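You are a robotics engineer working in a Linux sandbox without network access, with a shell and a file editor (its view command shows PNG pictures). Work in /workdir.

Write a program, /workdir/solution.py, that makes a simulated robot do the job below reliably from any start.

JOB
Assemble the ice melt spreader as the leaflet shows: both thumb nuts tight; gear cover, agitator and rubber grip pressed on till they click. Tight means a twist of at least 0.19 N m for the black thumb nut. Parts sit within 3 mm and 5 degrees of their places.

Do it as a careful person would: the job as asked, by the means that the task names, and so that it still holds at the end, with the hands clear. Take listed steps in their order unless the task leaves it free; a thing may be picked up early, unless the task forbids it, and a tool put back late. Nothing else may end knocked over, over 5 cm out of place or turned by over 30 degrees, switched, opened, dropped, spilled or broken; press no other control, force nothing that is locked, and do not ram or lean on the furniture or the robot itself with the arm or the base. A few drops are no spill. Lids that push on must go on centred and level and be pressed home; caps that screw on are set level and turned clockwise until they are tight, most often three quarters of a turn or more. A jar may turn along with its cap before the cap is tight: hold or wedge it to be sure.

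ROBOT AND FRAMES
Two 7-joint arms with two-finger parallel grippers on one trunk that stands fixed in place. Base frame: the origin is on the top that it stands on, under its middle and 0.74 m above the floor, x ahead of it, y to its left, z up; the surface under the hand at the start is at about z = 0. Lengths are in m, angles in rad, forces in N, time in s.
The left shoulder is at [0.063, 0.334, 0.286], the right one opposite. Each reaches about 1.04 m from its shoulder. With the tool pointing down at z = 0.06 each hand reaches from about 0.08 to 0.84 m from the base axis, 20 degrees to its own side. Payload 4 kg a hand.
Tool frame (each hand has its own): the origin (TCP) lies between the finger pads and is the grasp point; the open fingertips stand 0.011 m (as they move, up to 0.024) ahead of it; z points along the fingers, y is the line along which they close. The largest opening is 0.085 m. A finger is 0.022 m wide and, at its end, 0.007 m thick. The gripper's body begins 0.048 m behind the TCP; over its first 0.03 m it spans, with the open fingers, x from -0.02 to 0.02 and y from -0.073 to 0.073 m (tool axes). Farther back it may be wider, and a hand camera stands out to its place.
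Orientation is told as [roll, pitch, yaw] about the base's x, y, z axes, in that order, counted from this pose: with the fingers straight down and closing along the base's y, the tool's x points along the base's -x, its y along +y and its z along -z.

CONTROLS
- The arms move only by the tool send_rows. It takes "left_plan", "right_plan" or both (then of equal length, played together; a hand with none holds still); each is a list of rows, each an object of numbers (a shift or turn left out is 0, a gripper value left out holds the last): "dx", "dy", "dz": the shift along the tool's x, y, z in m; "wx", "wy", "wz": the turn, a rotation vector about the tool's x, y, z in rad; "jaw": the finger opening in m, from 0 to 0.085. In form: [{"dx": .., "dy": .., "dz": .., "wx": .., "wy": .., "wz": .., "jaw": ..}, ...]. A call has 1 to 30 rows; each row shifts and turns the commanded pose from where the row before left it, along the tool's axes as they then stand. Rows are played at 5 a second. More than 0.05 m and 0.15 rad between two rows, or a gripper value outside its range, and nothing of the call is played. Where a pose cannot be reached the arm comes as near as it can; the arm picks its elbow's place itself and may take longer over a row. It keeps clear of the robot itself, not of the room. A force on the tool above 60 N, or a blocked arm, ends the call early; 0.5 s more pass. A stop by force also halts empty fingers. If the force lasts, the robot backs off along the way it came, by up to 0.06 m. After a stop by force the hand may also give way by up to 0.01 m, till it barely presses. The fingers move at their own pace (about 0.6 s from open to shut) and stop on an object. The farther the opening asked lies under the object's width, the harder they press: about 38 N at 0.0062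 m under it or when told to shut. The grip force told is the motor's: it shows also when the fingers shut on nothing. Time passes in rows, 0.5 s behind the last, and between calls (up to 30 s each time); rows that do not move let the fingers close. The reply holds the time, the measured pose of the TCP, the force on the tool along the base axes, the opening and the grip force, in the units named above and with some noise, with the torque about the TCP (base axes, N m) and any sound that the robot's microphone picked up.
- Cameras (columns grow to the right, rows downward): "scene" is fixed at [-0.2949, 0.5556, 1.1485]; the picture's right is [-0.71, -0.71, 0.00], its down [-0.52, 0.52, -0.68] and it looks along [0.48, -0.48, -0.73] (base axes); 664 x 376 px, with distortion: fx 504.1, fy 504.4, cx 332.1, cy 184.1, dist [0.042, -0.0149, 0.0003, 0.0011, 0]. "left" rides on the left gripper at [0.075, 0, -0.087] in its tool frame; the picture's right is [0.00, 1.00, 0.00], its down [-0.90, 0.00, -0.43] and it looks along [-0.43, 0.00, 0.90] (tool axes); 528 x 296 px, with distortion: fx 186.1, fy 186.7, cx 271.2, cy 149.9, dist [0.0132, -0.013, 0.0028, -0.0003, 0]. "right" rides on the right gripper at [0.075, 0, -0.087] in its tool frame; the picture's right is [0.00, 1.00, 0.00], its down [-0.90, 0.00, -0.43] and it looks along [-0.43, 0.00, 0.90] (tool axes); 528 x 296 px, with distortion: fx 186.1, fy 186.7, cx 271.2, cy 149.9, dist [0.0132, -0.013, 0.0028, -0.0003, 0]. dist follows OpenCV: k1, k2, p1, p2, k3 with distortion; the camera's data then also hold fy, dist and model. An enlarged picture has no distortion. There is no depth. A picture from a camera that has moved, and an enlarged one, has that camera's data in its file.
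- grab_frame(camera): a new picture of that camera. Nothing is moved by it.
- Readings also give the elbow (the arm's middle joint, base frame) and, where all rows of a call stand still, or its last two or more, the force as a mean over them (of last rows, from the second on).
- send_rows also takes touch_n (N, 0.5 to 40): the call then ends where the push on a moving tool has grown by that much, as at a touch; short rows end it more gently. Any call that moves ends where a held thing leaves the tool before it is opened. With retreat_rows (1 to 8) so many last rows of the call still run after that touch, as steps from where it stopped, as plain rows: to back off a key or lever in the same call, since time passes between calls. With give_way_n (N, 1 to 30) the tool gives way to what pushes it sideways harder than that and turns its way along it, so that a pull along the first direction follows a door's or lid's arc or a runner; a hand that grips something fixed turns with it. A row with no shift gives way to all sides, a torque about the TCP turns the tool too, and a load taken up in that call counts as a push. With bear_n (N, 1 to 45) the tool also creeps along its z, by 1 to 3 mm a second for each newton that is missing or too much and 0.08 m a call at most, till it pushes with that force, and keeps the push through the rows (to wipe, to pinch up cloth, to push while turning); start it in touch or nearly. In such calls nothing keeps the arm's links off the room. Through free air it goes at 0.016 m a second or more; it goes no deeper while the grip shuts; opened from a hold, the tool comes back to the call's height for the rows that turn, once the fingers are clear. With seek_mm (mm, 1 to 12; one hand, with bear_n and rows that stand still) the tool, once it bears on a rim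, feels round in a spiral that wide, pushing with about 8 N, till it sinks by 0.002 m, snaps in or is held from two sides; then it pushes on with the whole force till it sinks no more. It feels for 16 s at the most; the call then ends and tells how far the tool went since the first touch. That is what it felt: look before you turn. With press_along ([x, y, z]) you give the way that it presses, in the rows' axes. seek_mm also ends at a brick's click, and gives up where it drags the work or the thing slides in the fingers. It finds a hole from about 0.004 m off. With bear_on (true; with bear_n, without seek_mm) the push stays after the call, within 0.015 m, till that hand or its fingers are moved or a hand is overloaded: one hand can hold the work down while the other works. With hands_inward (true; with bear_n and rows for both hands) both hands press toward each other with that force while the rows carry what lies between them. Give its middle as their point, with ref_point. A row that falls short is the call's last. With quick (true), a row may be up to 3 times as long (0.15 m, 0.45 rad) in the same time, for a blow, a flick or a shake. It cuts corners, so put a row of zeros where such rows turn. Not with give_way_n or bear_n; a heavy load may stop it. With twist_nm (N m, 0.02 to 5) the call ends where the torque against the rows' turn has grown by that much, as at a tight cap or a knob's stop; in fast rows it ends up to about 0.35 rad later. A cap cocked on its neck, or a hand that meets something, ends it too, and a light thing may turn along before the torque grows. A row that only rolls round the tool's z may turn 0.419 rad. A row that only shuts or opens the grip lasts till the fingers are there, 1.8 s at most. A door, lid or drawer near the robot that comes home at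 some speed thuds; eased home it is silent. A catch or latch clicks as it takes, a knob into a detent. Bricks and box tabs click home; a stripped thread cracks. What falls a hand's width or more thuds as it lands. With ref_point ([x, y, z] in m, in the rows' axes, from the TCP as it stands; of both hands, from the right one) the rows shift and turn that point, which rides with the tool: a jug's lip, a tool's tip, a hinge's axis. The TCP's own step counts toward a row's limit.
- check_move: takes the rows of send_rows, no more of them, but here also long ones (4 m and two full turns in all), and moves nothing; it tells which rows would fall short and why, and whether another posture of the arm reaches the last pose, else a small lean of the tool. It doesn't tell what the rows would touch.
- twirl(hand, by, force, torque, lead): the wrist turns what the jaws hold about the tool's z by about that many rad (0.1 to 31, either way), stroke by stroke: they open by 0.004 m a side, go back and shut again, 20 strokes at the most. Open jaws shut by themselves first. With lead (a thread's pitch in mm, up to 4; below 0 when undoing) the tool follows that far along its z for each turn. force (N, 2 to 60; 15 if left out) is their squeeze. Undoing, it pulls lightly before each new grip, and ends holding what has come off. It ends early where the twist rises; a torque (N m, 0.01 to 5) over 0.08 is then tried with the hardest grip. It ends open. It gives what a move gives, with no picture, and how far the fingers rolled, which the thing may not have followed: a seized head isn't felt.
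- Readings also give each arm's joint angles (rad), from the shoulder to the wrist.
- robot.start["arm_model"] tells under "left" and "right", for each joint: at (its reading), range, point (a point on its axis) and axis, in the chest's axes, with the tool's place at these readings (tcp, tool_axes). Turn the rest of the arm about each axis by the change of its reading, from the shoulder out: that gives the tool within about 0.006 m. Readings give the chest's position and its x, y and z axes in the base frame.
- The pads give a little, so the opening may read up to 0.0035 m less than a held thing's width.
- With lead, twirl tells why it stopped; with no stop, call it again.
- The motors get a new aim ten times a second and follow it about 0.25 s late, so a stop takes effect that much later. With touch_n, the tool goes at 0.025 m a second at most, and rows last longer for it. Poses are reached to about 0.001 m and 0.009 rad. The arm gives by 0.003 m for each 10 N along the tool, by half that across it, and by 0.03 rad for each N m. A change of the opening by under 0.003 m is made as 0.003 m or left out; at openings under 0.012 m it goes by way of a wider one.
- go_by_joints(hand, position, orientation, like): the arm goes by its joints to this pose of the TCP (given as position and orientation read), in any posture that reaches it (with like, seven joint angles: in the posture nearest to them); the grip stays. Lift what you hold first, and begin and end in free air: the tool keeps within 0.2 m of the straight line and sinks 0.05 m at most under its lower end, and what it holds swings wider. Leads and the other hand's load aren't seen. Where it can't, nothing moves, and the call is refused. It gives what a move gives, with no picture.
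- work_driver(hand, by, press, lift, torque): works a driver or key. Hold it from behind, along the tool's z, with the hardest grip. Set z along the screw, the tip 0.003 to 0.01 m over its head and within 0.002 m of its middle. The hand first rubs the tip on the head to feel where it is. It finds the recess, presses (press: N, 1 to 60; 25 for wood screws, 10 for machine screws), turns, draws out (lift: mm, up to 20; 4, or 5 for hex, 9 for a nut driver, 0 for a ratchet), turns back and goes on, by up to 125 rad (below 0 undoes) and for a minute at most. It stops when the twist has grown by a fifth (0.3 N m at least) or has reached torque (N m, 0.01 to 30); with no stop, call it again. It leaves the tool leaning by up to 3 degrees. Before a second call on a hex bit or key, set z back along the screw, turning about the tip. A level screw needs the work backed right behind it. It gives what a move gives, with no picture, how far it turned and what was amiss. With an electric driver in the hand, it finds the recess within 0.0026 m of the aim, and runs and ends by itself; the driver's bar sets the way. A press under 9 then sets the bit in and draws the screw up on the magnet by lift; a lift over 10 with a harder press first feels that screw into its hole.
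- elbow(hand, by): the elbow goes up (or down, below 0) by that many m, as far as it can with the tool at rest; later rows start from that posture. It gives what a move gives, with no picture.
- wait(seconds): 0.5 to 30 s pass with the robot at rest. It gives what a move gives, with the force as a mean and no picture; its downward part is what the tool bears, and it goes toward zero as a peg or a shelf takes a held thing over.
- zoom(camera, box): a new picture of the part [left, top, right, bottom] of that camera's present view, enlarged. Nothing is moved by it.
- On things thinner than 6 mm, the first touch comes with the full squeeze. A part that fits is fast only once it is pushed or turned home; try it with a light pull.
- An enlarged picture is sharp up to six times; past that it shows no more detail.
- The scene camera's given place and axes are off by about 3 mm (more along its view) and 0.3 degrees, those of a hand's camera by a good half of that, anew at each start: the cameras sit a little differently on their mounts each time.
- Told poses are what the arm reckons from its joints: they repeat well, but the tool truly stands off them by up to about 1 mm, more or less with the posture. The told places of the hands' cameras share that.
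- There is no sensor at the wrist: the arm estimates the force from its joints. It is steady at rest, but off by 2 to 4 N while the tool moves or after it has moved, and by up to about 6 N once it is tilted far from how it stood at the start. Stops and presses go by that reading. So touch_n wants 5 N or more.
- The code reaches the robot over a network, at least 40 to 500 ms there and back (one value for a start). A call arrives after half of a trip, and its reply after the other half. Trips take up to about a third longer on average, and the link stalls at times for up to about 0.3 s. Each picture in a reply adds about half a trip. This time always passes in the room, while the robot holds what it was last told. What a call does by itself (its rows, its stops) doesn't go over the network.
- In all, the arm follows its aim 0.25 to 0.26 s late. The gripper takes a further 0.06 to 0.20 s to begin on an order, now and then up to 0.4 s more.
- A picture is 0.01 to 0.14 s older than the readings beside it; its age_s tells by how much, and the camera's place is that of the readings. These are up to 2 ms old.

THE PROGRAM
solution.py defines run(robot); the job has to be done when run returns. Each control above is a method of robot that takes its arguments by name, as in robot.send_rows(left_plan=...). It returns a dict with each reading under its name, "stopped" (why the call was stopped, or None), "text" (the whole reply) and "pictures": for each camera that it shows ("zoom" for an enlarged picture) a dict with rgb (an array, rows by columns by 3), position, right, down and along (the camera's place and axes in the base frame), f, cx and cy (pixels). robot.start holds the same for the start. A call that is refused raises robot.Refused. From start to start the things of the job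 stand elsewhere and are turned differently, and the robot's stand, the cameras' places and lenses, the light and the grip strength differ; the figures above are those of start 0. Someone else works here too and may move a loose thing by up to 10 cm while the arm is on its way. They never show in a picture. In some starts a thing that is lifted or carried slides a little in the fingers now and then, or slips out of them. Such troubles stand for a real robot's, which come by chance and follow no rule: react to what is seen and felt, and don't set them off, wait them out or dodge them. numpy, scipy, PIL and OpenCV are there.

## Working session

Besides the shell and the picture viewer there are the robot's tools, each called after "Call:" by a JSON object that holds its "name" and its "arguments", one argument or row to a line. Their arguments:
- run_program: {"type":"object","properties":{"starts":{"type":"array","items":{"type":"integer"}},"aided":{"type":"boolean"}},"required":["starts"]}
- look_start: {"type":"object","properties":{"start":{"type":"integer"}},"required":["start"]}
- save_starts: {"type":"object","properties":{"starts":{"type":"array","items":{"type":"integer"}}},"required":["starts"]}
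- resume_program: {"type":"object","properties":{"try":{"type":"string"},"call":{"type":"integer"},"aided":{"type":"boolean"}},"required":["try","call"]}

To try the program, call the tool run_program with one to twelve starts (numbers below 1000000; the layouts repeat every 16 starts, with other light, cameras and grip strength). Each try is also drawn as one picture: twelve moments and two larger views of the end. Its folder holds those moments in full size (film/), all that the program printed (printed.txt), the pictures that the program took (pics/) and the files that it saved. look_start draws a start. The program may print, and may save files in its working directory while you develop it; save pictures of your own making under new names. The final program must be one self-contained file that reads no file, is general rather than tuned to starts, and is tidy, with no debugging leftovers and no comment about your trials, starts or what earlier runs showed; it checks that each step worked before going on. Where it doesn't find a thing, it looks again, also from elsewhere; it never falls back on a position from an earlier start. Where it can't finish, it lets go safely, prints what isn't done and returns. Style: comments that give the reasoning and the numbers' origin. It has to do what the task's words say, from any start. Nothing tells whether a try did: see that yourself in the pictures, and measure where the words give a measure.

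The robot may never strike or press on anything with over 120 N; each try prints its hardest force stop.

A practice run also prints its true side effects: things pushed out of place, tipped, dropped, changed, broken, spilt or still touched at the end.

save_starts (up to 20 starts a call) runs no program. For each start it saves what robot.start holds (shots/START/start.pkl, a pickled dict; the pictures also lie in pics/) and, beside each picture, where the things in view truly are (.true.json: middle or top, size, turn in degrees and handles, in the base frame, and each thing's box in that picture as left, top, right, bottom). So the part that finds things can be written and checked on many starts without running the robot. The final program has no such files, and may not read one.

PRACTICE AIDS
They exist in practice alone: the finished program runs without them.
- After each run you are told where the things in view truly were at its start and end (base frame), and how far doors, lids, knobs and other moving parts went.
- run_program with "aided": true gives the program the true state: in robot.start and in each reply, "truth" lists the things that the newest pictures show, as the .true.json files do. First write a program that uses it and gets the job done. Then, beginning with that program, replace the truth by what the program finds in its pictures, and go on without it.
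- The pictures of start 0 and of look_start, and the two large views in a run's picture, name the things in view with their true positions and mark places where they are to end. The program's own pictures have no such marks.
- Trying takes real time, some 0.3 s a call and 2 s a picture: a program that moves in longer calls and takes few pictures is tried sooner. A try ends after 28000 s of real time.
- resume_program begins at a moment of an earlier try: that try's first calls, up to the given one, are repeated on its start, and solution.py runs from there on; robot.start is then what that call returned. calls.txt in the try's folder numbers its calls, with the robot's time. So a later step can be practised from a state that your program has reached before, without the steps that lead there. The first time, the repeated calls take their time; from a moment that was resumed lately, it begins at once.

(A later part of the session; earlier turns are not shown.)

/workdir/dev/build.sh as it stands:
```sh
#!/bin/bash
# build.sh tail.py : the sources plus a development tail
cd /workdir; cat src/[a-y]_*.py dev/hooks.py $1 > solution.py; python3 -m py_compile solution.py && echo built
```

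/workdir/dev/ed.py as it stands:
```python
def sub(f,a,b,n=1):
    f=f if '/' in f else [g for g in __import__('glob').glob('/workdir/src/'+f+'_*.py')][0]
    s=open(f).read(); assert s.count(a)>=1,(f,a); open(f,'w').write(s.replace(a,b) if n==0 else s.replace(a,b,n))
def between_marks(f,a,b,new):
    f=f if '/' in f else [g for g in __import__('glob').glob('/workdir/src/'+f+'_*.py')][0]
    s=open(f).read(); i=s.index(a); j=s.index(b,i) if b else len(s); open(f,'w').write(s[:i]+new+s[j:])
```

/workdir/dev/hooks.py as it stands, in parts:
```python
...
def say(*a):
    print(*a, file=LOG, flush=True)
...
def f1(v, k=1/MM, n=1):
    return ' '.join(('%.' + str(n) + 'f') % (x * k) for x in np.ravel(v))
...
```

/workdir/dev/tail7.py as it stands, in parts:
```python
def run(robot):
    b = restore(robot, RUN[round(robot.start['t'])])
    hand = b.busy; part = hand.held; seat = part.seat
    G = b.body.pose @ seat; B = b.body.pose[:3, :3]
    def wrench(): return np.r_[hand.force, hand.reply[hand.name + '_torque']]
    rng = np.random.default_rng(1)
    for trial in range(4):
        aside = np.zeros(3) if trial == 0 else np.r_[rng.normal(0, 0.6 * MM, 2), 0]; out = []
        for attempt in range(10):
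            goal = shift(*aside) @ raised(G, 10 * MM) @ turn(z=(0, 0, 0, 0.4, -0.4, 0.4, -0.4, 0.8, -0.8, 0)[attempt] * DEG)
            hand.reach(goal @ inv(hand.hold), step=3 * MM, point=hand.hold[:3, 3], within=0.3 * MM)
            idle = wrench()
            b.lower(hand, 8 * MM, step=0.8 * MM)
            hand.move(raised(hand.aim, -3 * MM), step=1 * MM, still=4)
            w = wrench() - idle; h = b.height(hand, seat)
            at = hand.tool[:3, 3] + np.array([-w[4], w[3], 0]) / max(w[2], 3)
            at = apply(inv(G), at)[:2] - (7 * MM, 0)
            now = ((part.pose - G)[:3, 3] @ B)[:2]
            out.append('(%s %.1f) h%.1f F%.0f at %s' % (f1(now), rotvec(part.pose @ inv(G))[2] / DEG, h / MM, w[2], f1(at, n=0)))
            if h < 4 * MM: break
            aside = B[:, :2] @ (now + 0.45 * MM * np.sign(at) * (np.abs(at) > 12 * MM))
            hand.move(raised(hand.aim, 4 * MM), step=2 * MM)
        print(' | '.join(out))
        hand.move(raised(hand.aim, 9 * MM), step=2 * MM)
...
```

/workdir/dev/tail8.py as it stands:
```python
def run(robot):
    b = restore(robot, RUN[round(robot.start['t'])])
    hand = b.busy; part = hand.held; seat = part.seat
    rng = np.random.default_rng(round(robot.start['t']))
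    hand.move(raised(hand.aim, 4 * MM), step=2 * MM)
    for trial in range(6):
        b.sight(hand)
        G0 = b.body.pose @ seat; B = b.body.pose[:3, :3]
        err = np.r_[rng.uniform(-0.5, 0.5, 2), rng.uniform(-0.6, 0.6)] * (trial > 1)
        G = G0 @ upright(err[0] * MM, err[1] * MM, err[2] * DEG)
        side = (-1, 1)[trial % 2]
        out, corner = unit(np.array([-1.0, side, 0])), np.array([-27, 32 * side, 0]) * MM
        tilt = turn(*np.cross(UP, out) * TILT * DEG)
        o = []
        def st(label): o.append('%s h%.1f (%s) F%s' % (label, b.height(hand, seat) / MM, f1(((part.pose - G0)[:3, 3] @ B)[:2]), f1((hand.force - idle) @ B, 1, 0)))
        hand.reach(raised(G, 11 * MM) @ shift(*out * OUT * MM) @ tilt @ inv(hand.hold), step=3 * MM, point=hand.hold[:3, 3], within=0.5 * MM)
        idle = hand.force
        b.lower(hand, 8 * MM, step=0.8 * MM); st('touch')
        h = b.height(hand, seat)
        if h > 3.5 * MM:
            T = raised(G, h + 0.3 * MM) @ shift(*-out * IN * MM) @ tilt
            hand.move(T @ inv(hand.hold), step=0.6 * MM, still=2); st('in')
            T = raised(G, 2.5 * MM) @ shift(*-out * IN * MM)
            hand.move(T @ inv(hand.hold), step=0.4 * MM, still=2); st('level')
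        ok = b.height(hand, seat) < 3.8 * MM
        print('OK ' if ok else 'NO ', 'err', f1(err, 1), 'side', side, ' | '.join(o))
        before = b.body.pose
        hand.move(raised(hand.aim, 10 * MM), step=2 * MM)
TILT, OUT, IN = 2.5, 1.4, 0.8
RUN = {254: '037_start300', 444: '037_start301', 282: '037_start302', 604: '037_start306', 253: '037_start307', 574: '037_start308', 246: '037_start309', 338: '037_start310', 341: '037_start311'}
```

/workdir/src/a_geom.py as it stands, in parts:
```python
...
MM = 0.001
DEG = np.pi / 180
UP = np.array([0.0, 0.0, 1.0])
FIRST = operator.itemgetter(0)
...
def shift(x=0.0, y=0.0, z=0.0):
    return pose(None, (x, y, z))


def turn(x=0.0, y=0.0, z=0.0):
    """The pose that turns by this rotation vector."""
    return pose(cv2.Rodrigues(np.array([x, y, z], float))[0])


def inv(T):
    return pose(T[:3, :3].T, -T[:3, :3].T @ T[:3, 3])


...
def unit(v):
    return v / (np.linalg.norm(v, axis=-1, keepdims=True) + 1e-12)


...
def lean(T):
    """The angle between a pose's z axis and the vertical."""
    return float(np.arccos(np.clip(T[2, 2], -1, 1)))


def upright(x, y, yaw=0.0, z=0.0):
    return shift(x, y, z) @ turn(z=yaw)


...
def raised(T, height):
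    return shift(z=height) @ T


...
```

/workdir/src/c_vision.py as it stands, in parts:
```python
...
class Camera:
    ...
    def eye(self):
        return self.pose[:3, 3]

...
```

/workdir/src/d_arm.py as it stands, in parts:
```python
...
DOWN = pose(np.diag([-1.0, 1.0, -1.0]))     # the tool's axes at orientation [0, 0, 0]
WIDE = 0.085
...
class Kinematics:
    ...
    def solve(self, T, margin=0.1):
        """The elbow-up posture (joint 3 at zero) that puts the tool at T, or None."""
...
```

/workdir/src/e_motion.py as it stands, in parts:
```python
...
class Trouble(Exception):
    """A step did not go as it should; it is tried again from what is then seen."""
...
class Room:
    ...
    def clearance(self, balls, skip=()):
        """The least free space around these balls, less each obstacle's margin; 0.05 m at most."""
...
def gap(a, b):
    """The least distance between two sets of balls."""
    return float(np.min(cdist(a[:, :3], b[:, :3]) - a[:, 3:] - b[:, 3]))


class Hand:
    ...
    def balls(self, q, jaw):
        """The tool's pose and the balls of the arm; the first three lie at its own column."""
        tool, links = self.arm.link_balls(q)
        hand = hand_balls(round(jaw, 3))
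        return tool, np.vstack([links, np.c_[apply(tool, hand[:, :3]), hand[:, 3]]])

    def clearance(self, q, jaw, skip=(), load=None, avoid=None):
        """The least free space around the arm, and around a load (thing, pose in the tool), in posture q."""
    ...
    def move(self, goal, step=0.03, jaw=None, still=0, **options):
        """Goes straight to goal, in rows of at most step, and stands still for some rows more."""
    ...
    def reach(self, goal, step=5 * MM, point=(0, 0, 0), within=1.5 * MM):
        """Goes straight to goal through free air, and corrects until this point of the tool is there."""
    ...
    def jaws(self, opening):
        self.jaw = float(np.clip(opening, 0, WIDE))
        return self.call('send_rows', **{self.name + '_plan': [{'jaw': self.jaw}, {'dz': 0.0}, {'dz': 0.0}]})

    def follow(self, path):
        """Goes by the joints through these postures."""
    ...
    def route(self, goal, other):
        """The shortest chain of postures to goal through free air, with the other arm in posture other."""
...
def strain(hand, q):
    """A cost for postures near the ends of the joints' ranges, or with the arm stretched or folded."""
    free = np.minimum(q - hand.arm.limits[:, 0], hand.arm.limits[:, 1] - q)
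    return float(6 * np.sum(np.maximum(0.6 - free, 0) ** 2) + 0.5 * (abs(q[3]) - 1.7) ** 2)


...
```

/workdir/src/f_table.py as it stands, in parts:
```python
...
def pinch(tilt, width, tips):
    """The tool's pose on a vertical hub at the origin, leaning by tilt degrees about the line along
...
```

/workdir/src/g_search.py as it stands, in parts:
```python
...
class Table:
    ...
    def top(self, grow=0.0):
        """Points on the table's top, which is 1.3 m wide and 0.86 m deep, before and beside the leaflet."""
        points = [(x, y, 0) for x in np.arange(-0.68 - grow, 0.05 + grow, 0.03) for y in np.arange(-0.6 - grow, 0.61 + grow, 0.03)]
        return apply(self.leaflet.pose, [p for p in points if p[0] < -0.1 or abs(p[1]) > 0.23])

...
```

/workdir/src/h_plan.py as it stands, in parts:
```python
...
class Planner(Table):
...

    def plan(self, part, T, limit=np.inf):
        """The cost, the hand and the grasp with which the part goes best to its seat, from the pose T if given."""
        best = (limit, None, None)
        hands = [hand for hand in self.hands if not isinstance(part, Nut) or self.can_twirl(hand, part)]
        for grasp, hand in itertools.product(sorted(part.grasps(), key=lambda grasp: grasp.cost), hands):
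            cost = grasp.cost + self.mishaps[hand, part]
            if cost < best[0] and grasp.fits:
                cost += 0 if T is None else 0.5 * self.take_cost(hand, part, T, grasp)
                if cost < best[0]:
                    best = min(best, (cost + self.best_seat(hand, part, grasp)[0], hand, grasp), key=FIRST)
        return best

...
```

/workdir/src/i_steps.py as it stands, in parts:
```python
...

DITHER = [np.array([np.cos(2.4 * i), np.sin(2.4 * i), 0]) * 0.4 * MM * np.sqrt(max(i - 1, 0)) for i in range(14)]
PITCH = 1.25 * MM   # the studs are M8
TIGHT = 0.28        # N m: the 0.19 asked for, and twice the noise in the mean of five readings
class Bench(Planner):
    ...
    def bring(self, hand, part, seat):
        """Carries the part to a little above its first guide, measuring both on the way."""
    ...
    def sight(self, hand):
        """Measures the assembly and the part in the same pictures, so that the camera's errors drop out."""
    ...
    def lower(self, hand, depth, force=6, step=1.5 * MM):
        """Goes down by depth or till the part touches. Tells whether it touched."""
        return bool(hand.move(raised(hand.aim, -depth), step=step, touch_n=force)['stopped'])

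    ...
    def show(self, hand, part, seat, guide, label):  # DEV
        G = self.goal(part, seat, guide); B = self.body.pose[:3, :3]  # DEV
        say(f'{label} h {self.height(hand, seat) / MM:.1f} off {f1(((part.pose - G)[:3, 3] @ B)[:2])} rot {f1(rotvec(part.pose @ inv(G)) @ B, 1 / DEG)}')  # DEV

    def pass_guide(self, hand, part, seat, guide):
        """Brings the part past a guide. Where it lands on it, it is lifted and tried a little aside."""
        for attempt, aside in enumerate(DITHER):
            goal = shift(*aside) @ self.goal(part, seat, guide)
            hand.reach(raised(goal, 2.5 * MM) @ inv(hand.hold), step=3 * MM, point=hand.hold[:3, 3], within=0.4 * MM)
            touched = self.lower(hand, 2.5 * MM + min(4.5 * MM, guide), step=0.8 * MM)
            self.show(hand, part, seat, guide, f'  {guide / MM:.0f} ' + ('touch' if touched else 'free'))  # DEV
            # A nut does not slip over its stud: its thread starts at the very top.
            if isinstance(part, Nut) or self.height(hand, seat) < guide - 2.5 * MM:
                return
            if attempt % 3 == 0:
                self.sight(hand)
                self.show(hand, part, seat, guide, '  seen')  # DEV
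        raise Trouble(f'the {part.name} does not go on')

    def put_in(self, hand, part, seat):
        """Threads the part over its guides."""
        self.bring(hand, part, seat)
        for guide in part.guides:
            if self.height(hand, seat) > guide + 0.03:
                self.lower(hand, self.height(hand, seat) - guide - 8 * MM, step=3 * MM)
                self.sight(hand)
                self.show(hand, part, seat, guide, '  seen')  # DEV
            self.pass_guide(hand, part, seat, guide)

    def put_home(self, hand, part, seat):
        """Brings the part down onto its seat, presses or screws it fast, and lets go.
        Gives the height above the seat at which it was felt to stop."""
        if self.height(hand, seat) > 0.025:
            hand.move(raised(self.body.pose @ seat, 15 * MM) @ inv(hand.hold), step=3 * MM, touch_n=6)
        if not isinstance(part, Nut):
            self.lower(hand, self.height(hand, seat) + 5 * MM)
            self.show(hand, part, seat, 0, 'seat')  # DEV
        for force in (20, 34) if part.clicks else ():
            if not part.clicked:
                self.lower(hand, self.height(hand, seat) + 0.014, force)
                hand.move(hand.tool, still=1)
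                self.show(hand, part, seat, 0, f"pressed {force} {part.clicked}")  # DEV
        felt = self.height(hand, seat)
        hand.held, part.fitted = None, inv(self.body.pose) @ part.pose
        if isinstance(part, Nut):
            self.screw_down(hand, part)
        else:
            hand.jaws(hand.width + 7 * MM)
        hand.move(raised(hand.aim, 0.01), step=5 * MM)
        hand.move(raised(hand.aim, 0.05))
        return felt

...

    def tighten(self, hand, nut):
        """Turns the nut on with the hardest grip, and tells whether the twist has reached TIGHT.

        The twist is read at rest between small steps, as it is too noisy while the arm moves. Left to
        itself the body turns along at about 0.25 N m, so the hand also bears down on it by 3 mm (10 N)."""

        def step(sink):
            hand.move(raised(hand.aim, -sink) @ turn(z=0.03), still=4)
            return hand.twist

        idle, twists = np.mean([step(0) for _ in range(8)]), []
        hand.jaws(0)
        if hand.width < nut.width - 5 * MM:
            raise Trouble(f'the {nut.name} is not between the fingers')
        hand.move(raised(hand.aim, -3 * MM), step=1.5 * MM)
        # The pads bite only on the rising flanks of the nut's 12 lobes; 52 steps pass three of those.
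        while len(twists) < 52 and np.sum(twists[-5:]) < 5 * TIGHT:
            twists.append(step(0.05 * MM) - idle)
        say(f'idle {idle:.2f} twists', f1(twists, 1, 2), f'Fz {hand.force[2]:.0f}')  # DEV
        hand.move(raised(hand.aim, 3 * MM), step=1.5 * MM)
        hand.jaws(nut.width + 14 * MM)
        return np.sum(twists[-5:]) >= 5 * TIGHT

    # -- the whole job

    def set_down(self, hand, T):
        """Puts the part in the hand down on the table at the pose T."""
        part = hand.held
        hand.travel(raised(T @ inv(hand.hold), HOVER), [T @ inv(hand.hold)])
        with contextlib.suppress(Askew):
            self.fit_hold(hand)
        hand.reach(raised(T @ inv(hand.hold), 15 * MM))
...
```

Call:
{"name": "resume_program", "arguments": {
  "try": "037_start306",
  "call": 382
}}

```text
start 306: the program ran to its end; ended at 702 s after 63 calls; force stops 0; side effects: spread cover is still touched; picture: runs/047_start306/film.png
truly, at the start (base frame, m): spreader body middle [0.373, -0.178, 0.061], turned 136.0 degrees; gear spindle middle [0.338, 0.029, 0.064], turned -47.0 degrees; gear crank middle [0.445, -0.347, 0.025], turned 31.0 degrees; spinner disc middle [0.071, 0.172, 0.011], turned -86.0 degrees; hopper deck middle [0.218, 0.238, 0.009], turned 158.0 degrees; flow disc middle [0.075, -0.097, 0.01], turned -39.0 degrees; hopper middle [0.688, -0.429, 0.04], turned 83.0 degrees; lump sieve middle [0.49, -0.629, 0.012], turned 161.0 degrees; gear cover middle [0.217, -0.021, 0.018], turned 88.0 degrees; black thumb nut middle [0.099, -0.189, 0.008], turned 57.0 degrees; black thumb nut middle [0.142, -0.063, 0.008], turned 25.0 degrees; agitator middle [0.369, -0.409, 0.009], turned -137.0 degrees; rubber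 grip middle [0.219, -0.361, 0.015], turned 9.0 degrees; spreader leaflet middle [0.526, 0.064, 0.133], turned -47.0 degrees; spindle holder middle [0.338, 0.029, 0.008], turned -47.0 degrees; crank rest middle [0.606, -0.238, 0.027], turned -45.0 degrees
truly, at the end (base frame, m): spreader body middle [0.37, -0.175, 0.061], turned 135.0 degrees; gear spindle middle [0.352, -0.157, 0.084], turned 136.0 degrees; gear crank middle [0.309, -0.114, 0.038], turned 135.0 degrees; spinner disc middle [0.071, 0.172, 0.011], turned -86.0 degrees; hopper deck middle [0.218, 0.238, 0.009], turned 158.0 degrees; flow disc middle [0.075, -0.097, 0.01], turned -39.0 degrees; hopper middle [0.688, -0.429, 0.04], turned 83.0 degrees; lump sieve middle [0.49, -0.629, 0.012], turned 161.0 degrees; gear cover middle [0.347, -0.152, 0.08], turned 135.0 degrees; black thumb nut middle [0.099, -0.189, 0.008], turned 57.0 degrees; black thumb nut middle [0.142, -0.063, 0.008], turned 25.0 degrees; agitator middle [0.369, -0.409, 0.009], turned -137.0 degrees; rubber grip middle [0.219, -0.361, 0.015], turned 9.0 degrees; spindle holder middle [0.337, 0.029, 0.008], turned -47.0 degrees; spreader leaflet middle [0.526, 0.064, 0.133], turned -47.0 degrees; crank rest middle [0.606, -0.238, 0.027], turned -45.0 degrees
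OK  err -0.0 -0.0 -0.0 side -1 touch h7.6 (-1.6 -1.0) F-0 1 -0 | in h8.2 (-0.5 -0.0) F-3 -1 -2 | level h3.6 (0.3 -0.0) F-4 1 5
NO  err -0.0 0.0 -0.0 side 1 touch h7.7 (-0.5 1.2) F-1 -0 2 | in h7.3 (0.2 -0.7) F-2 1 -1 | level h3.9 (1.1 -0.9) F-3 2 -0
NO  err 0.5 -0.0 0.6 side -1 touch h10.3 (-0.9 -1.2) F1 -1 1 | in h10.7 (0.6 0.1) F0 -0 -1 | level h7.1 (1.6 0.6) F1 4 17
OK  err 0.4 0.2 -0.1 side 1 touch h8.0 (-0.8 1.2) F-0 1 1 | in h8.5 (0.1 -0.4) F-2 1 -1 | level h2.9 (0.7 -0.6) F-4 2 1
NO  err 0.2 0.2 0.0 side -1 touch h9.1 (-0.4 -0.5) F1 -1 1 | in h9.3 (1.1 0.1) F1 -1 1 | level h7.2 (1.0 -0.5) F1 1 12
OK  err 0.3 -0.5 -0.5 side 1 touch h3.3 (-0.7 0.1) F0 1 2
```

Call:
{"name": "resume_program", "arguments": {
  "try": "037_start310",
  "call": 207
}}

```text
start 310: the program ran to its end; ended at 438 s after 66 calls; force stops 0; side effects: spread cover is still touched; picture: runs/048_start310/film.png
truly, at the start (base frame, m): spreader body middle [0.341, 0.303, 0.061], turned -4.0 degrees; gear spindle middle [0.477, 0.43, 0.064], turned -100.0 degrees; gear crank middle [0.593, -0.037, 0.025], turned 82.0 degrees; spinner disc middle [0.301, 0.458, 0.011], turned 40.0 degrees; hopper deck middle [0.479, 0.574, 0.009], turned -114.0 degrees; flow disc middle [0.178, 0.39, 0.01], turned -130.0 degrees; hopper middle [0.559, -0.173, 0.04], turned -86.0 degrees; lump sieve middle [0.145, 0.028, 0.012], turned 26.0 degrees; gear cover middle [0.131, 0.547, 0.018], turned -100.0 degrees; black thumb nut middle [0.354, 0.102, 0.008], turned -63.0 degrees; black thumb nut middle [0.439, 0.16, 0.008], turned -57.0 degrees; agitator middle [0.283, 0.164, 0.009], turned 55.0 degrees; rubber grip middle [0.41, -0.008, 0.015], turned 111.0 degrees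; crank rest middle [0.51, 0.053, 0.027], turned -90.0 degrees; spindle holder middle [0.477, 0.43, 0.008], turned -100.0 degrees; spreader leaflet middle [0.661, 0.266, 0.133], turned -88.0 degrees
truly, at the end (base frame, m): spreader body middle [0.342, 0.303, 0.061], turned -4.0 degrees; gear spindle middle [0.368, 0.302, 0.084], turned -124.0 degrees; gear crank middle [0.428, 0.296, 0.038], turned -4.0 degrees; spinner disc middle [0.301, 0.458, 0.011], turned 40.0 degrees; hopper deck middle [0.479, 0.574, 0.009], turned -114.0 degrees; flow disc middle [0.178, 0.39, 0.01], turned -130.0 degrees; hopper middle [0.559, -0.173, 0.04], turned -86.0 degrees; lump sieve middle [0.145, 0.028, 0.012], turned 26.0 degrees; gear cover middle [0.374, 0.301, 0.081], turned -4.0 degrees; black thumb nut middle [0.354, 0.102, 0.008], turned -63.0 degrees; black thumb nut middle [0.439, 0.16, 0.008], turned -57.0 degrees; agitator middle [0.283, 0.164, 0.009], turned 55.0 degrees; rubber grip middle [0.41, -0.008, 0.015], turned 111.0 degrees; spindle holder middle [0.477, 0.43, 0.008], turned -100.0 degrees; spreader leaflet middle [0.661, 0.266, 0.133], turned -88.0 degrees; crank rest middle [0.51, 0.053, 0.027], turned -90.0 degrees
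OK  err 0.0 0.0 -0.0 side -1 touch h5.7 (-0.9 -1.3) F-1 -1 2 | in h5.9 (0.3 0.4) F-1 -3 1 | level h2.2 (0.3 0.4) F-1 -2 1
OK  err 0.0 0.0 -0.0 side 1 touch h5.6 (-1.3 -0.3) F-0 0 2 | in h5.4 (-0.1 0.1) F-0 1 1 | level h2.9 (-0.1 -0.4) F-1 3 1
OK  err 0.4 -0.4 0.2 side -1 touch h5.6 (-0.5 -1.6) F0 1 2 | in h5.0 (0.5 0.1) F-2 -0 0 | level h2.3 (0.5 0.4) F-3 -1 1
OK  err 0.2 -0.1 0.5 side 1 touch h5.3 (-1.3 0.6) F-0 0 1 | in h6.3 (0.1 -0.4) F-2 3 -1 | level h2.5 (0.3 -0.3) F-2 -1 0
OK  err -0.5 -0.0 -0.3 side -1 touch h5.5 (-1.5 -1.0) F0 0 2 | in h6.0 (0.1 0.5) F-1 -2 0 | level h3.2 (0.1 0.6) F-3 -2 1
OK  err 0.4 -0.4 -0.3 side 1 touch h2.8 (-0.3 -0.1) F1 -1 2
```

Call:
{"name": "resume_program", "arguments": {
  "try": "037_start301",
  "call": 249
}}

```text
start 301: the program ran to its end; ended at 547 s after 64 calls; force stops 0; side effects: spread cover is still touched; picture: runs/049_start301/film.png
truly, at the start (base frame, m): spreader body middle [0.265, -0.3, 0.061], turned 3.0 degrees; gear spindle middle [0.543, -0.023, 0.064], turned -121.0 degrees; gear crank middle [0.189, -0.394, 0.025], turned 179.0 degrees; spinner disc middle [0.254, 0.085, 0.011], turned 139.0 degrees; hopper deck middle [0.409, 0.108, 0.009], turned 175.0 degrees; flow disc middle [0.371, -0.019, 0.01], turned -125.0 degrees; hopper middle [0.576, -0.663, 0.04], turned -145.0 degrees; lump sieve middle [0.28, -0.572, 0.012], turned -119.0 degrees; gear cover middle [0.35, -0.119, 0.018], turned 40.0 degrees; black thumb nut middle [0.21, -0.035, 0.008], turned -33.0 degrees; black thumb nut middle [0.444, -0.147, 0.008], turned 119.0 degrees; agitator middle [0.492, -0.208, 0.009], turned 102.0 degrees; rubber grip middle [0.423, -0.482, 0.015], turned -84.0 degrees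; crank rest middle [0.51, -0.447, 0.027], turned -90.0 degrees; spindle holder middle [0.543, -0.023, 0.008], turned -121.0 degrees; spreader leaflet middle [0.671, -0.313, 0.133], turned -86.0 degrees
truly, at the end (base frame, m): spreader body middle [0.266, -0.296, 0.061], turned 1.0 degrees; gear spindle middle [0.292, -0.296, 0.084], turned -149.0 degrees; gear crank middle [0.352, -0.294, 0.038], turned 1.0 degrees; spinner disc middle [0.254, 0.085, 0.011], turned 139.0 degrees; hopper deck middle [0.409, 0.108, 0.009], turned 175.0 degrees; flow disc middle [0.371, -0.019, 0.01], turned -125.0 degrees; hopper middle [0.576, -0.663, 0.04], turned -145.0 degrees; lump sieve middle [0.28, -0.572, 0.012], turned -119.0 degrees; gear cover middle [0.3, -0.296, 0.082], turned 1.0 degrees; black thumb nut middle [0.21, -0.035, 0.008], turned -33.0 degrees; black thumb nut middle [0.444, -0.147, 0.008], turned 119.0 degrees; agitator middle [0.492, -0.208, 0.009], turned 102.0 degrees; rubber grip middle [0.423, -0.482, 0.015], turned -84.0 degrees; crank rest middle [0.51, -0.447, 0.027], turned -90.0 degrees; spreader leaflet middle [0.671, -0.313, 0.133], turned -86.0 degrees; spindle holder middle [0.543, -0.023, 0.008], turned -121.0 degrees
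OK  err 0.0 -0.0 0.0 side -1 touch h6.3 (-0.6 -0.9) F0 -1 2 | in h5.5 (-0.3 -0.3) F1 -1 2 | level h1.6 (0.0 0.7) F-1 -2 2
OK  err 0.0 -0.0 0.0 side 1 touch h6.0 (-1.1 0.6) F1 -1 0 | in h6.1 (-0.3 -0.3) F-2 -3 0 | level h2.7 (-0.0 -0.6) F-2 -2 1
OK  err -0.5 -0.1 -0.2 side -1 touch h5.6 (-1.9 -0.1) F0 -2 2 | in h5.6 (-0.2 0.1) F0 -2 1 | level h2.0 (0.0 0.4) F-2 -2 1
NO  err 0.3 0.4 -0.4 side 1 touch h6.0 (-0.6 1.4) F0 3 2 | in h6.1 (-0.6 -0.2) F-1 5 1 | level h5.8 (1.7 -0.5) F0 3 11
OK  err -0.1 0.0 -0.4 side -1 touch h5.8 (-0.9 -0.7) F-2 1 4 | in h6.1 (-0.1 -0.4) F-2 -3 -4 | level h2.8 (-0.2 0.3) F-3 -2 -1
OK  err 0.4 0.4 0.5 side 1 touch h5.7 (-0.8 1.1) F1 1 4 | in h6.8 (0.3 0.0) F-2 1 -2 | level h3.8 (0.4 0.1) F-0 -1 -1
```

```bash
cd /workdir && python3 - <<'E'
s=open('dev/tail8.py').read()
a=s.index("        b.lower(hand, 8 * MM"); z=s.index("        ok = ")
s=s[:a]+'''        for label, h, d, R in (('down', 5.2, OUT, tilt), ('in', 5.2, -IN, tilt), ('level', 1.5, -IN, np.eye(4))):
            r = hand.move(raised(G, h * MM) @ shift(*out * d * MM) @ R @ inv(hand.hold), step=0.6 * MM, still=1, touch_n=16); st(label + '!' * bool(r['stopped']))
'''+s[z:]
s=s.replace('TILT, OUT, IN = 2.5, 1.4, 0.8','TILT, OUT, IN = 3, 1.7, 1.0').replace('< 3.8 * MM','< 4 * MM')
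open('dev/tail8.py','w').write(s)
E
dev/build.sh dev/tail8.py
```

```text
built
```

Call:
{"name": "resume_program", "arguments": {
  "try": "037_start306",
  "call": 382
}}

```text
start 306: the program ran to its end; ended at 695 s after 63 calls; force stops 0; side effects: spread cover is still touched; picture: runs/050_start306/film.png
truly, at the start (base frame, m): spreader body middle [0.373, -0.178, 0.061], turned 136.0 degrees; gear spindle middle [0.338, 0.029, 0.064], turned -47.0 degrees; gear crank middle [0.445, -0.347, 0.025], turned 31.0 degrees; spinner disc middle [0.071, 0.172, 0.011], turned -86.0 degrees; hopper deck middle [0.218, 0.238, 0.009], turned 158.0 degrees; flow disc middle [0.075, -0.097, 0.01], turned -39.0 degrees; hopper middle [0.688, -0.429, 0.04], turned 83.0 degrees; lump sieve middle [0.49, -0.629, 0.012], turned 161.0 degrees; gear cover middle [0.217, -0.021, 0.018], turned 88.0 degrees; black thumb nut middle [0.099, -0.189, 0.008], turned 57.0 degrees; black thumb nut middle [0.142, -0.063, 0.008], turned 25.0 degrees; agitator middle [0.369, -0.409, 0.009], turned -137.0 degrees; rubber grip middle [0.219, -0.361, 0.015], turned 9.0 degrees; spreader leaflet middle [0.526, 0.064, 0.133], turned -47.0 degrees; spindle holder middle [0.338, 0.029, 0.008], turned -47.0 degrees; crank rest middle [0.606, -0.238, 0.027], turned -45.0 degrees
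truly, at the end (base frame, m): spreader body middle [0.369, -0.176, 0.061], turned 136.0 degrees; gear spindle middle [0.351, -0.157, 0.084], turned 137.0 degrees; gear crank middle [0.307, -0.116, 0.038], turned 136.0 degrees; spinner disc middle [0.071, 0.172, 0.011], turned -86.0 degrees; hopper deck middle [0.218, 0.238, 0.009], turned 158.0 degrees; flow disc middle [0.075, -0.097, 0.01], turned -39.0 degrees; hopper middle [0.688, -0.429, 0.04], turned 83.0 degrees; lump sieve middle [0.49, -0.629, 0.012], turned 161.0 degrees; gear cover middle [0.345, -0.151, 0.079], turned 136.0 degrees; black thumb nut middle [0.099, -0.189, 0.008], turned 57.0 degrees; black thumb nut middle [0.142, -0.063, 0.008], turned 25.0 degrees; agitator middle [0.369, -0.409, 0.009], turned -137.0 degrees; rubber grip middle [0.219, -0.361, 0.015], turned 9.0 degrees; spindle holder middle [0.337, 0.029, 0.008], turned -47.0 degrees; spreader leaflet middle [0.526, 0.064, 0.133], turned -47.0 degrees; crank rest middle [0.606, -0.238, 0.027], turned -45.0 degrees
OK  err -0.0 -0.0 -0.0 side -1 down h5.8 (-1.3 -0.2) F-1 2 6 | in h5.6 (-1.3 0.1) F-3 -3 3 | level h3.3 (-1.1 0.1) F-2 -1 6
OK  err -0.0 0.0 -0.0 side 1 down h8.8 (-1.3 1.2) F1 3 10 | in h5.8 (-1.0 -0.2) F-2 1 -0 | level h3.6 (-0.9 -0.9) F-0 1 5
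NO  err 0.5 -0.0 0.6 side -1 down h10.1 (-0.9 -1.0) F1 2 13 | in h9.8 (-0.8 -1.1) F-1 -0 10 | level h6.9 (-0.2 -0.8) F-1 1 13
OK  err 0.4 0.2 -0.1 side 1 down h7.7 (-0.8 1.4) F0 4 10 | in h4.3 (-0.4 -0.3) F-1 1 3 | level h2.8 (0.1 -0.4) F-1 1 8
OK  err 0.2 0.2 0.0 side -1 down h6.6 (-1.1 -1.2) F1 -0 5 | in h5.0 (-0.5 0.0) F-2 -1 -1 | level h2.5 (0.1 0.2) F1 -2 3
OK  err 0.3 -0.5 -0.5 side 1 down h7.5 (-0.8 0.7) F2 1 7 | in h4.6 (-0.4 -0.5) F-3 3 2 | level h2.8 (-0.3 -0.8) F-3 3 4
```

Call:
{"name": "resume_program", "arguments": {
  "try": "037_start301",
  "call": 249
}}

```text
start 301: the program ran to its end; ended at 540 s after 62 calls; force stops 0; side effects: spread cover is still touched; picture: runs/051_start301/film.png
truly, at the start (base frame, m): spreader body middle [0.265, -0.3, 0.061], turned 3.0 degrees; gear spindle middle [0.543, -0.023, 0.064], turned -121.0 degrees; gear crank middle [0.189, -0.394, 0.025], turned 179.0 degrees; spinner disc middle [0.254, 0.085, 0.011], turned 139.0 degrees; hopper deck middle [0.409, 0.108, 0.009], turned 175.0 degrees; flow disc middle [0.371, -0.019, 0.01], turned -125.0 degrees; hopper middle [0.576, -0.663, 0.04], turned -145.0 degrees; lump sieve middle [0.28, -0.572, 0.012], turned -119.0 degrees; gear cover middle [0.35, -0.119, 0.018], turned 40.0 degrees; black thumb nut middle [0.21, -0.035, 0.008], turned -33.0 degrees; black thumb nut middle [0.444, -0.147, 0.008], turned 119.0 degrees; agitator middle [0.492, -0.208, 0.009], turned 102.0 degrees; rubber grip middle [0.423, -0.482, 0.015], turned -84.0 degrees; crank rest middle [0.51, -0.447, 0.027], turned -90.0 degrees; spindle holder middle [0.543, -0.023, 0.008], turned -121.0 degrees; spreader leaflet middle [0.671, -0.313, 0.133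], turned -86.0 degrees
truly, at the end (base frame, m): spreader body middle [0.268, -0.297, 0.061], turned 1.0 degrees; gear spindle middle [0.294, -0.296, 0.084], turned -149.0 degrees; gear crank middle [0.353, -0.295, 0.038], turned 1.0 degrees; spinner disc middle [0.254, 0.085, 0.011], turned 139.0 degrees; hopper deck middle [0.409, 0.108, 0.009], turned 175.0 degrees; flow disc middle [0.371, -0.019, 0.01], turned -125.0 degrees; hopper middle [0.576, -0.663, 0.04], turned -145.0 degrees; lump sieve middle [0.28, -0.572, 0.012], turned -119.0 degrees; gear cover middle [0.302, -0.296, 0.079], turned 1.0 degrees; black thumb nut middle [0.21, -0.035, 0.008], turned -33.0 degrees; black thumb nut middle [0.444, -0.147, 0.008], turned 119.0 degrees; agitator middle [0.492, -0.208, 0.009], turned 102.0 degrees; rubber grip middle [0.423, -0.482, 0.015], turned -84.0 degrees; crank rest middle [0.51, -0.447, 0.027], turned -90.0 degrees; spreader leaflet middle [0.671, -0.313, 0.133], turned -86.0 degrees; spindle holder middle [0.543, -0.023, 0.008], turned -121.0 degrees
OK  err 0.0 -0.0 0.0 side -1 down h5.9 (-1.0 -0.4) F-1 0 4 | in h4.2 (-0.1 0.5) F-3 -3 1 | level h1.4 (-0.1 0.3) F-3 -0 4
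OK  err 0.0 -0.0 0.0 side 1 down h5.6 (-0.6 1.3) F-1 -0 6 | in h5.5 (-0.2 0.5) F-3 1 6 | level h1.2 (0.0 -0.1) F-1 -1 3
OK  err -0.5 -0.1 -0.2 side -1 down h5.4 (-1.8 -1.3) F-2 -1 3 | in h3.7 (-0.2 -0.3) F-0 -3 1 | level h0.9 (0.0 -0.0) F-4 -2 -0
OK  err 0.3 0.4 -0.4 side 1 down h5.8 (-1.0 1.7) F0 1 3 | in h5.5 (-0.3 -0.2) F-3 1 6 | level h1.3 (0.0 -0.3) F-4 1 4
OK  err -0.1 0.0 -0.4 side -1 down h5.3 (-1.3 -1.2) F-0 -1 2 | in h4.4 (-0.1 0.1) F-1 -2 -0 | level h0.9 (0.0 0.1) F-2 -2 1
OK  err 0.4 0.4 0.5 side 1 down h5.7 (-0.8 1.7) F1 2 5 | in h5.3 (0.2 0.3) F-4 3 5 | level h0.9 (0.5 -0.6) F-2 2 1
```

Call:
{"name": "resume_program", "arguments": {
  "try": "037_start307",
  "call": 158
}}

```text
start 307: the program ran to its end; ended at 342 s after 61 calls; force stops 0; side effects: spread cover is still touched; picture: runs/052_start307/film.png
truly, at the start (base frame, m): spreader body middle [0.379, 0.228, 0.061], turned 114.0 degrees; gear spindle middle [0.451, 0.389, 0.064], turned -85.0 degrees; gear crank middle [0.385, -0.115, 0.025], turned 107.0 degrees; spinner disc middle [0.228, 0.533, 0.011], turned 73.0 degrees; hopper deck middle [0.403, 0.622, 0.009], turned 61.0 degrees; flow disc middle [0.299, 0.38, 0.01], turned -178.0 degrees; hopper middle [0.623, -0.199, 0.04], turned -109.0 degrees; lump sieve middle [0.221, -0.289, 0.012], turned -26.0 degrees; gear cover middle [0.149, 0.178, 0.018], turned 155.0 degrees; black thumb nut middle [0.152, -0.002, 0.008], turned 133.0 degrees; black thumb nut middle [0.211, 0.319, 0.008], turned 116.0 degrees; agitator middle [0.519, 0.053, 0.009], turned 11.0 degrees; rubber grip middle [0.481, -0.264, 0.015], turned -5.0 degrees; crank rest middle [0.51, -0.047, 0.027], turned -90.0 degrees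; spindle holder middle [0.451, 0.389, 0.008], turned -85.0 degrees; spreader leaflet middle [0.671, 0.138, 0.133], turned -90.0 degrees
truly, at the end (base frame, m): spreader body middle [0.379, 0.233, 0.061], turned 91.0 degrees; gear spindle middle [0.379, 0.259, 0.084], turned -89.0 degrees; gear crank middle [0.379, 0.319, 0.038], turned 90.0 degrees; spinner disc middle [0.228, 0.533, 0.011], turned 73.0 degrees; hopper deck middle [0.403, 0.622, 0.009], turned 61.0 degrees; flow disc middle [0.299, 0.38, 0.01], turned -178.0 degrees; hopper middle [0.623, -0.199, 0.04], turned -109.0 degrees; lump sieve middle [0.221, -0.289, 0.012], turned -26.0 degrees; gear cover middle [0.38, 0.267, 0.08], turned 91.0 degrees; black thumb nut middle [0.152, -0.002, 0.008], turned 133.0 degrees; black thumb nut middle [0.211, 0.319, 0.008], turned 116.0 degrees; rubber grip middle [0.481, -0.264, 0.015], turned -5.0 degrees; spindle holder middle [0.451, 0.389, 0.008], turned -85.0 degrees; spreader leaflet middle [0.671, 0.138, 0.133], turned -90.0 degrees; crank rest middle [0.51, -0.047, 0.027], turned -90.0 degrees
OK  err -0.0 0.0 -0.0 side -1 down h6.7 (-1.3 -1.5) F1 0 2 | in h4.7 (-0.2 0.3) F-2 -1 -2 | level h3.1 (0.3 1.0) F-0 -0 1
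OK  err 0.0 -0.0 0.0 side 1 down h7.8 (-1.0 1.1) F-1 1 4 | in h4.8 (-0.5 -0.3) F-3 2 -1 | level h2.8 (0.3 -0.7) F-2 3 1
OK  err 0.2 -0.2 -0.4 side -1 down h7.0 (-1.3 -1.1) F0 -2 2 | in h4.5 (-0.3 0.5) F-1 -1 -2 | level h3.2 (0.1 0.5) F-2 -2 0
OK  err 0.2 0.3 -0.3 side 1 down h7.9 (-0.8 0.8) F-1 1 4 | in h5.4 (-0.2 -0.5) F-2 3 -0 | level h3.1 (0.8 -0.6) F1 1 1
NO  err 0.2 0.2 0.3 side -1 down h9.6 (-0.2 -1.8) F-1 1 5 | in h9.5 (-0.1 -1.9) F-1 -1 5 | level h7.6 (1.5 -0.5) F-1 1 7
OK  err 0.3 -0.0 0.2 side 1 down h7.9 (-0.9 0.9) F-1 1 5 | in h7.8 (-0.2 0.5) F-5 3 6 | level h2.8 (-0.1 -0.7) F-5 1 4
```

```bash
cd /workdir && python3 - <<'E'
import sys; sys.path.insert(0,'dev')
from ed import *
between_marks('i','    def pass_guide(','    def put_home','''    def pass_guide(self, hand, part, seat, guide):
        """Brings the part past a guide. Where it lands on it, it is lifted and tried a little aside."""
        # The spindle's chamfer finds a hole from 1.5 mm off, so the tries may lie farther apart there.
        spread = 2.5 if part.on_spindle and guide == part.guides[0] else 1
        for attempt, aside in enumerate(DITHER):
            goal = shift(*spread * aside) @ self.goal(part, seat, guide)
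            hand.reach(raised(goal, 2.5 * MM) @ inv(hand.hold), step=3 * MM, point=hand.hold[:3, 3], within=0.4 * MM)
            touched = self.lower(hand, 2.5 * MM + min(4.5 * MM, guide), force=6 + 2 * (attempt > 1), step=0.8 * MM)
            self.show(hand, part, seat, guide, f'  {guide / MM:.0f} ' + ('touch' if touched else 'free'))  # DEV
            # A nut does not slip over its stud: its thread starts at the very top.
            if isinstance(part, Nut) or self.height(hand, seat) < guide - 2.5 * MM:
                return
            if attempt % 3 == 0:
                self.sight(hand)
                self.show(hand, part, seat, guide, '  seen')  # DEV
        raise Trouble(f'the {part.name} does not go on')

    def hook_on(self, hand, cover, seat):
        """The cover's skirt has 0.3 mm of play on the gearbox, less than the arm can aim. So it is tipped
        by 3 degrees, its low corner is hooked over the gearbox's and drawn against it, which lines the two
        up, and then it is swung level."""
        for side in (-1, 1) * 3:
            out = unit(np.array([-1.0, side, 0]))       # the crank's gear keeps the spindle from leaning to +x
            tip = turn(*np.cross(UP, out) * 3 * DEG)
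            start, *moves = (raised(self.body.pose @ seat, height * MM) @ shift(*out * aside * MM) @ T @ inv(hand.hold)
                             for height, aside, T in ((11, 1.7, tip), (5.2, 1.7, tip), (5.2, -1, tip), (1.5, -1, np.eye(4))))
            hand.reach(start, step=3 * MM, point=hand.hold[:3, 3], within=0.5 * MM)
            for T in moves:
                hand.move(T, step=0.6 * MM, still=1, touch_n=16)
            self.show(hand, cover, seat, 6 * MM, '  hooked')  # DEV
            if cover.clicked or self.height(hand, seat) < 4.4 * MM:
                return
            hand.move(raised(hand.aim, 7 * MM), step=2 * MM)
            self.sight(hand)
        raise Trouble(f'the {cover.name} does not go on')

    def put_in(self, hand, part, seat):
        """Threads the part over its guides."""
        self.bring(hand, part, seat)
        for guide in part.guides:
            if self.height(hand, seat) > guide + 0.03:
                self.lower(hand, self.height(hand, seat) - guide - 8 * MM, step=3 * MM)
                self.sight(hand)
                self.show(hand, part, seat, guide, '  seen')  # DEV
            if isinstance(part, Cover) and guide == part.guides[1]:
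                self.hook_on(hand, part, seat)
            else:
                self.pass_guide(hand, part, seat, guide)

''')
sub('i','for i in range(14)]','for i in range(11)]')
between_marks('i','    def tighten(','    # -- the whole job','''    @contextlib.contextmanager
    def held_down(self, hand, nut):
        """Has the other hand press on the deck across from the nut, and tells whether it gets there."""
        helper, home, path = hand.other, hand.other.q, None
        helper.jaws(0)
        for T in self.props(hand, nut)[:6]:
            with contextlib.suppress(Refusal):
                path = helper.route(helper.arm.solve(raised(T, 0.05)), hand.q)
                helper.follow(path or [])
                if path:
                    break
            path = None
        say('prop', path and f'lean {lean(T @ DOWN) / DEG:.0f}')  # DEV
        try:
            if path:
                helper.reach(T)
                self.lower(helper, 15 * MM)
                helper.move(raised(helper.aim, -4 * MM), still=2)       # by the arm's stiffness some 15 N
            yield bool(path)
        finally:
            if path:
                say('prop force', f1(helper.force, 1, 0))  # DEV
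                helper.move(raised(T, 0.05), step=0.01)
            helper.follow(helper.route(home, hand.q) or [home])
            helper.jaws(WIDE)

    def tighten(self, hand, nut):
        """Turns the nut on with the hardest grip, and tells whether the twist has reached TIGHT.

        The twist is read at rest between small steps, as it is too noisy while the arm moves. Left to
        itself the body turns along at about 0.25 N m, so the other hand holds it down. Where that
        finds no room, this hand bears down on it by 3 mm (10 N)."""

        def step(sink):
            hand.move(raised(hand.aim, -sink) @ turn(z=0.03), still=4)
            return hand.twist

        with self.held_down(hand, nut) as held:
            sink = 0 if held else 3 * MM
            idle, twists = np.mean([step(0) for _ in range(8)]), []
            hand.jaws(0)
            gripped = hand.width > nut.width - 5 * MM
            hand.move(raised(hand.aim, -sink), step=1.5 * MM)
            # The pads bite only on the rising flanks of the nut's 12 lobes; 52 steps pass three of those.
            while gripped and len(twists) < 52 and np.sum(twists[-5:]) < 5 * TIGHT:
                twists.append(step(sink / 60) - idle)
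            say(f'idle {idle:.2f} twists', f1(twists, 1, 2), f'Fz {hand.force[2]:.0f}')  # DEV
            hand.move(raised(hand.aim, sink), step=1.5 * MM)
            hand.jaws(nut.width + 14 * MM)
        return np.sum(twists[-5:]) >= 5 * TIGHT

''')
sub('h','''    def plan(self, part''','''    def props(self, hand, nut):
        """Poses, the best first, in which the other hand's shut fingers hang 6 mm over the deck at some
        0.1 m from the nut, clear of this hand while it turns the nut by a third of a turn."""
        helper, across = hand.other, -np.sign(nut.seat[0, 3]) * MM
        turns = (hand.arm.solve(hand.aim @ turn(z=angle), 0) for angle in np.arange(0, 2.2, 0.3))
        working = np.vstack([hand.balls(q, 0.04)[1] for q in turns if q is not None])
        options = []
        for (x, y), tilt, yaw in itertools.product(((46, 0), (15, 39)), (0, 20, -20, 35, -35, 50, -50), range(0, 360, 20)):
            T = self.body.pose @ upright(across * x, across * y, yaw * DEG) @ pinch(tilt, 0, 120)
            postures = [helper.arm.solve(raised(T, height), 0.2) for height in (0, 0.05)]
            if all(q is not None and helper.clearance(q, 0, avoid=working) > 1 * MM for q in postures):
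                room = gap(helper.balls(postures[0], 0)[1], working)
                options.append((strain(helper, postures[0]) + abs(tilt) / 50 - 40 * min(room, 0.07), T))
        return [T for _, T in sorted(options, key=FIRST)]

    def plan(self, part''')
E
cat dev/off.py; grep -n -m3 -A8 'twirled' runs/037_start307/log.txt | cut -c1-170 | head -40
```

```text
# offline: planning on the saved starts
import pickle,glob,sys,os,json,time
os.chdir('/tmp')
for _f in sorted(glob.glob('/workdir/src/[a-y]_*.py'))+['/workdir/dev/hooks.py']: exec(compile(open(_f).read(),_f,'exec'))
class Fake:
    Refused=KeyError
    def __init__(s,n): s.start=pickle.load(open(f'/workdir/shots/{n}/start.pkl','rb'))
def truths(n):
    out=[]
    for c in ('scene','left','right'):
        for t in json.load(open(f'/workdir/shots/{n}/pics/000_{c}.true.json'))['things']:
            if not any(u['name']==t['name'] and u['centre']==t['centre'] for u in out): out.append(t)
    extra={4:[dict(name='agitator',centre=[0.045,-0.157,0.009],yaw=-93.0)]}.get(n,[])
    m=96+n+16*(n<4)
    for c in ('scene','left','right') if n<16 else []:
        for t in json.load(open(f'/workdir/shots/{m}/pics/000_{c}.true.json'))['things']+extra:
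            if not any(u['name']==t['name'] and norm(np.array(u['centre'])-t['centre'])<0.01 for u in out): out.append(t)
    return out
def bench_at(n):
    b=Bench(Fake(n)); seed(b,truths(n)); return b
class Sim(Fake):
    """kinematic stand-in: moves succeed, pictures are not taken"""
    def attach(s,b):
        s.b=b; s.state={h.name:dict(q=h.q.copy(),T=h.tool.copy(),w=.085) for h in b.hands}; s.t=0; s.n=0; s.worst=(1,'')
    def reply(s,stopped=None):
        r=dict(t=s.t,stopped=stopped); s.n+=1
        for n,st in s.state.items():
            r.update({n+'_position':st['T'][:3,3],n+'_orientation':Rotation.from_matrix((st['T']@DOWN)[:3,:3]).as_euler('xyz'),n+'_joint angles':st['q'],n+'_width':st['w'],n+'_ft_force':[0,0,0],n+'_torque':[0,0,0]})
        return r
    def wait(s,seconds): return s.reply()
    def twirl(s,**k): return dict(s.reply(),text='',**{'fingers rolled':3})
    def go_by_joints(s,hand,position,orientation,like):
        st=s.state[hand]; st['q']=np.array(like); st['T']=pose(Rotation.from_euler('xyz',orientation).as_matrix(),position)@DOWN
        return s.reply()
    def send_rows(s,**k):
        h=[h for h in s.b.hands if h.name+'_plan' in k][0]; st=s.state[h.name]
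        for row in k[h.name+'_plan']:
            T=st['T']@shift(*[row.get(a,0) for a in ('dx','dy','dz')])@turn(*[row.get(a,0) for a in ('wx','wy','wz')])
            q=h.arm.solve(T,0.0)
            if q is None or np.abs(q-st['q']).max()>1.2: print('SHORT',h.name,f1(st['q'],1,2),[f.name for f in traceback.extract_stack()[-5:-2]],end=' '); return s.reply()
            st['q'],st['T']=q,T
            if 'jaw' in row: st['w']=row['jaw']+(0.009 if row['jaw']<st['w']-0.015 and T[2,3]<0.11 and h.jaw<0.062 and s.b.__dict__.get('closing') else 0)
        return s.reply()
def sim_at(n):
    r=Sim(n); b=Bench(r); seed(b,truths(n)); r.attach(b); return b
462:twirled 14.0 None h 5.6
463-  [400] t695 r send_rows {'touch_n': 8} p 418.5 200.8 147.4 F 0 -0 1 Tz 0.01 w 38.8  
464-  [401] t696 r send_rows {'touch_n': 8} p 418.5 200.8 147.4 F 0 -0 1 Tz 0.02 w 38.8  
465-  [402] t698 r send_rows {'touch_n': 8} p 419.7 200.2 147.2 F 2 -1 1 Tz 0.05 w 38.8  
466-  [403] t699 r send_rows {'touch_n': 8} p 419.7 200.2 147.3 F 2 -1 1 Tz 0.04 w 38.8  
467-  [404] t760 r twirl {'by': 14, 'force': 12, 'torque': 0.08, 'lead': 1.25} p 419.5 198.4 144.7 F -0 -1 0 Tz 0.04 w 38.8  {'fingers rolled': 13.998, 'strokes': 6}
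468-  [405] t761 r send_rows  p 419.5 198.4 144.7 F 0 -1 0 Tz 0.03 w 38.8  
469-  [406] t765 r send_rows  p 419.5 199.1 144.8 F 1 -1 -0 Tz 0.03 w 38.8  
470-n121 body s0.80 d 0.9 -1.6 -0.2 r -0.0 0.1 -1.1
--
472:twirled 14.0 None h 3.5
473-  [410] t769 r send_rows {'touch_n': 8} p 419.5 198.9 145.6 F -0 -2 -0 Tz 0.02 w 38.8  
474-  [411] t821 r twirl {'by': 14, 'force': 12, 'torque': 0.08, 'lead': 1.25} p 420.0 199.2 143.5 F -1 0 1 Tz 0.00 w 38.8 the twist at the wrist rose to the torque asked
475-  [412] t822 r send_rows  p 420.0 199.2 143.5 F -1 0 0 Tz -0.01 w 38.8  
476-  [413] t824 r send_rows  p 419.8 199.1 143.2 F -1 -1 1 Tz 0.04 w 38.8  
477-n123 body s0.82 d 0.4 -0.2 -0.4 r 0.2 0.2 -0.0
478-n124 check s0.89 d 1.2 0.5 0.9 r 2.2 0.3 0.2
479:twirled 9.5 the twist at the wrist rose to the torqu h 0.9
480-  [417] t828 r send_rows {'touch_n': 8} p 419.7 198.3 142.3 F 0 -0 0 Tz 0.04 w 38.8  
481-  [418] t830 r send_rows  p 419.7 198.3 142.2 F 1 -0 1 Tz 0.02 w 38.8  
482-  [419] t831 r send_rows  p 419.8 198.1 142.1 F 1 0 2 Tz 0.01 w 38.8  
483-  [420] t833 r send_rows  p 419.8 198.1 142.0 F 0 -0 2 Tz 0.05 w 38.8  
484-  [421] t835 r send_rows  p 420.1 198.1 142.9 F 1 -2 -1 Tz -0.02 w 38.8  
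485-  [422] t836 r send_rows  p 419.9 198.2 142.6 F -1 -1 -0 Tz -0.06 w 38.8  
486-  [423] t838 r send_rows  p 419.9 198.1 142.5 F -0 -1 0 Tz -0.02 w 38.8  
487-  [424] t840 r send_rows  p 419.9 198.0 142.4 F -0 -1 1 Tz -0.04 w 38.8  
```

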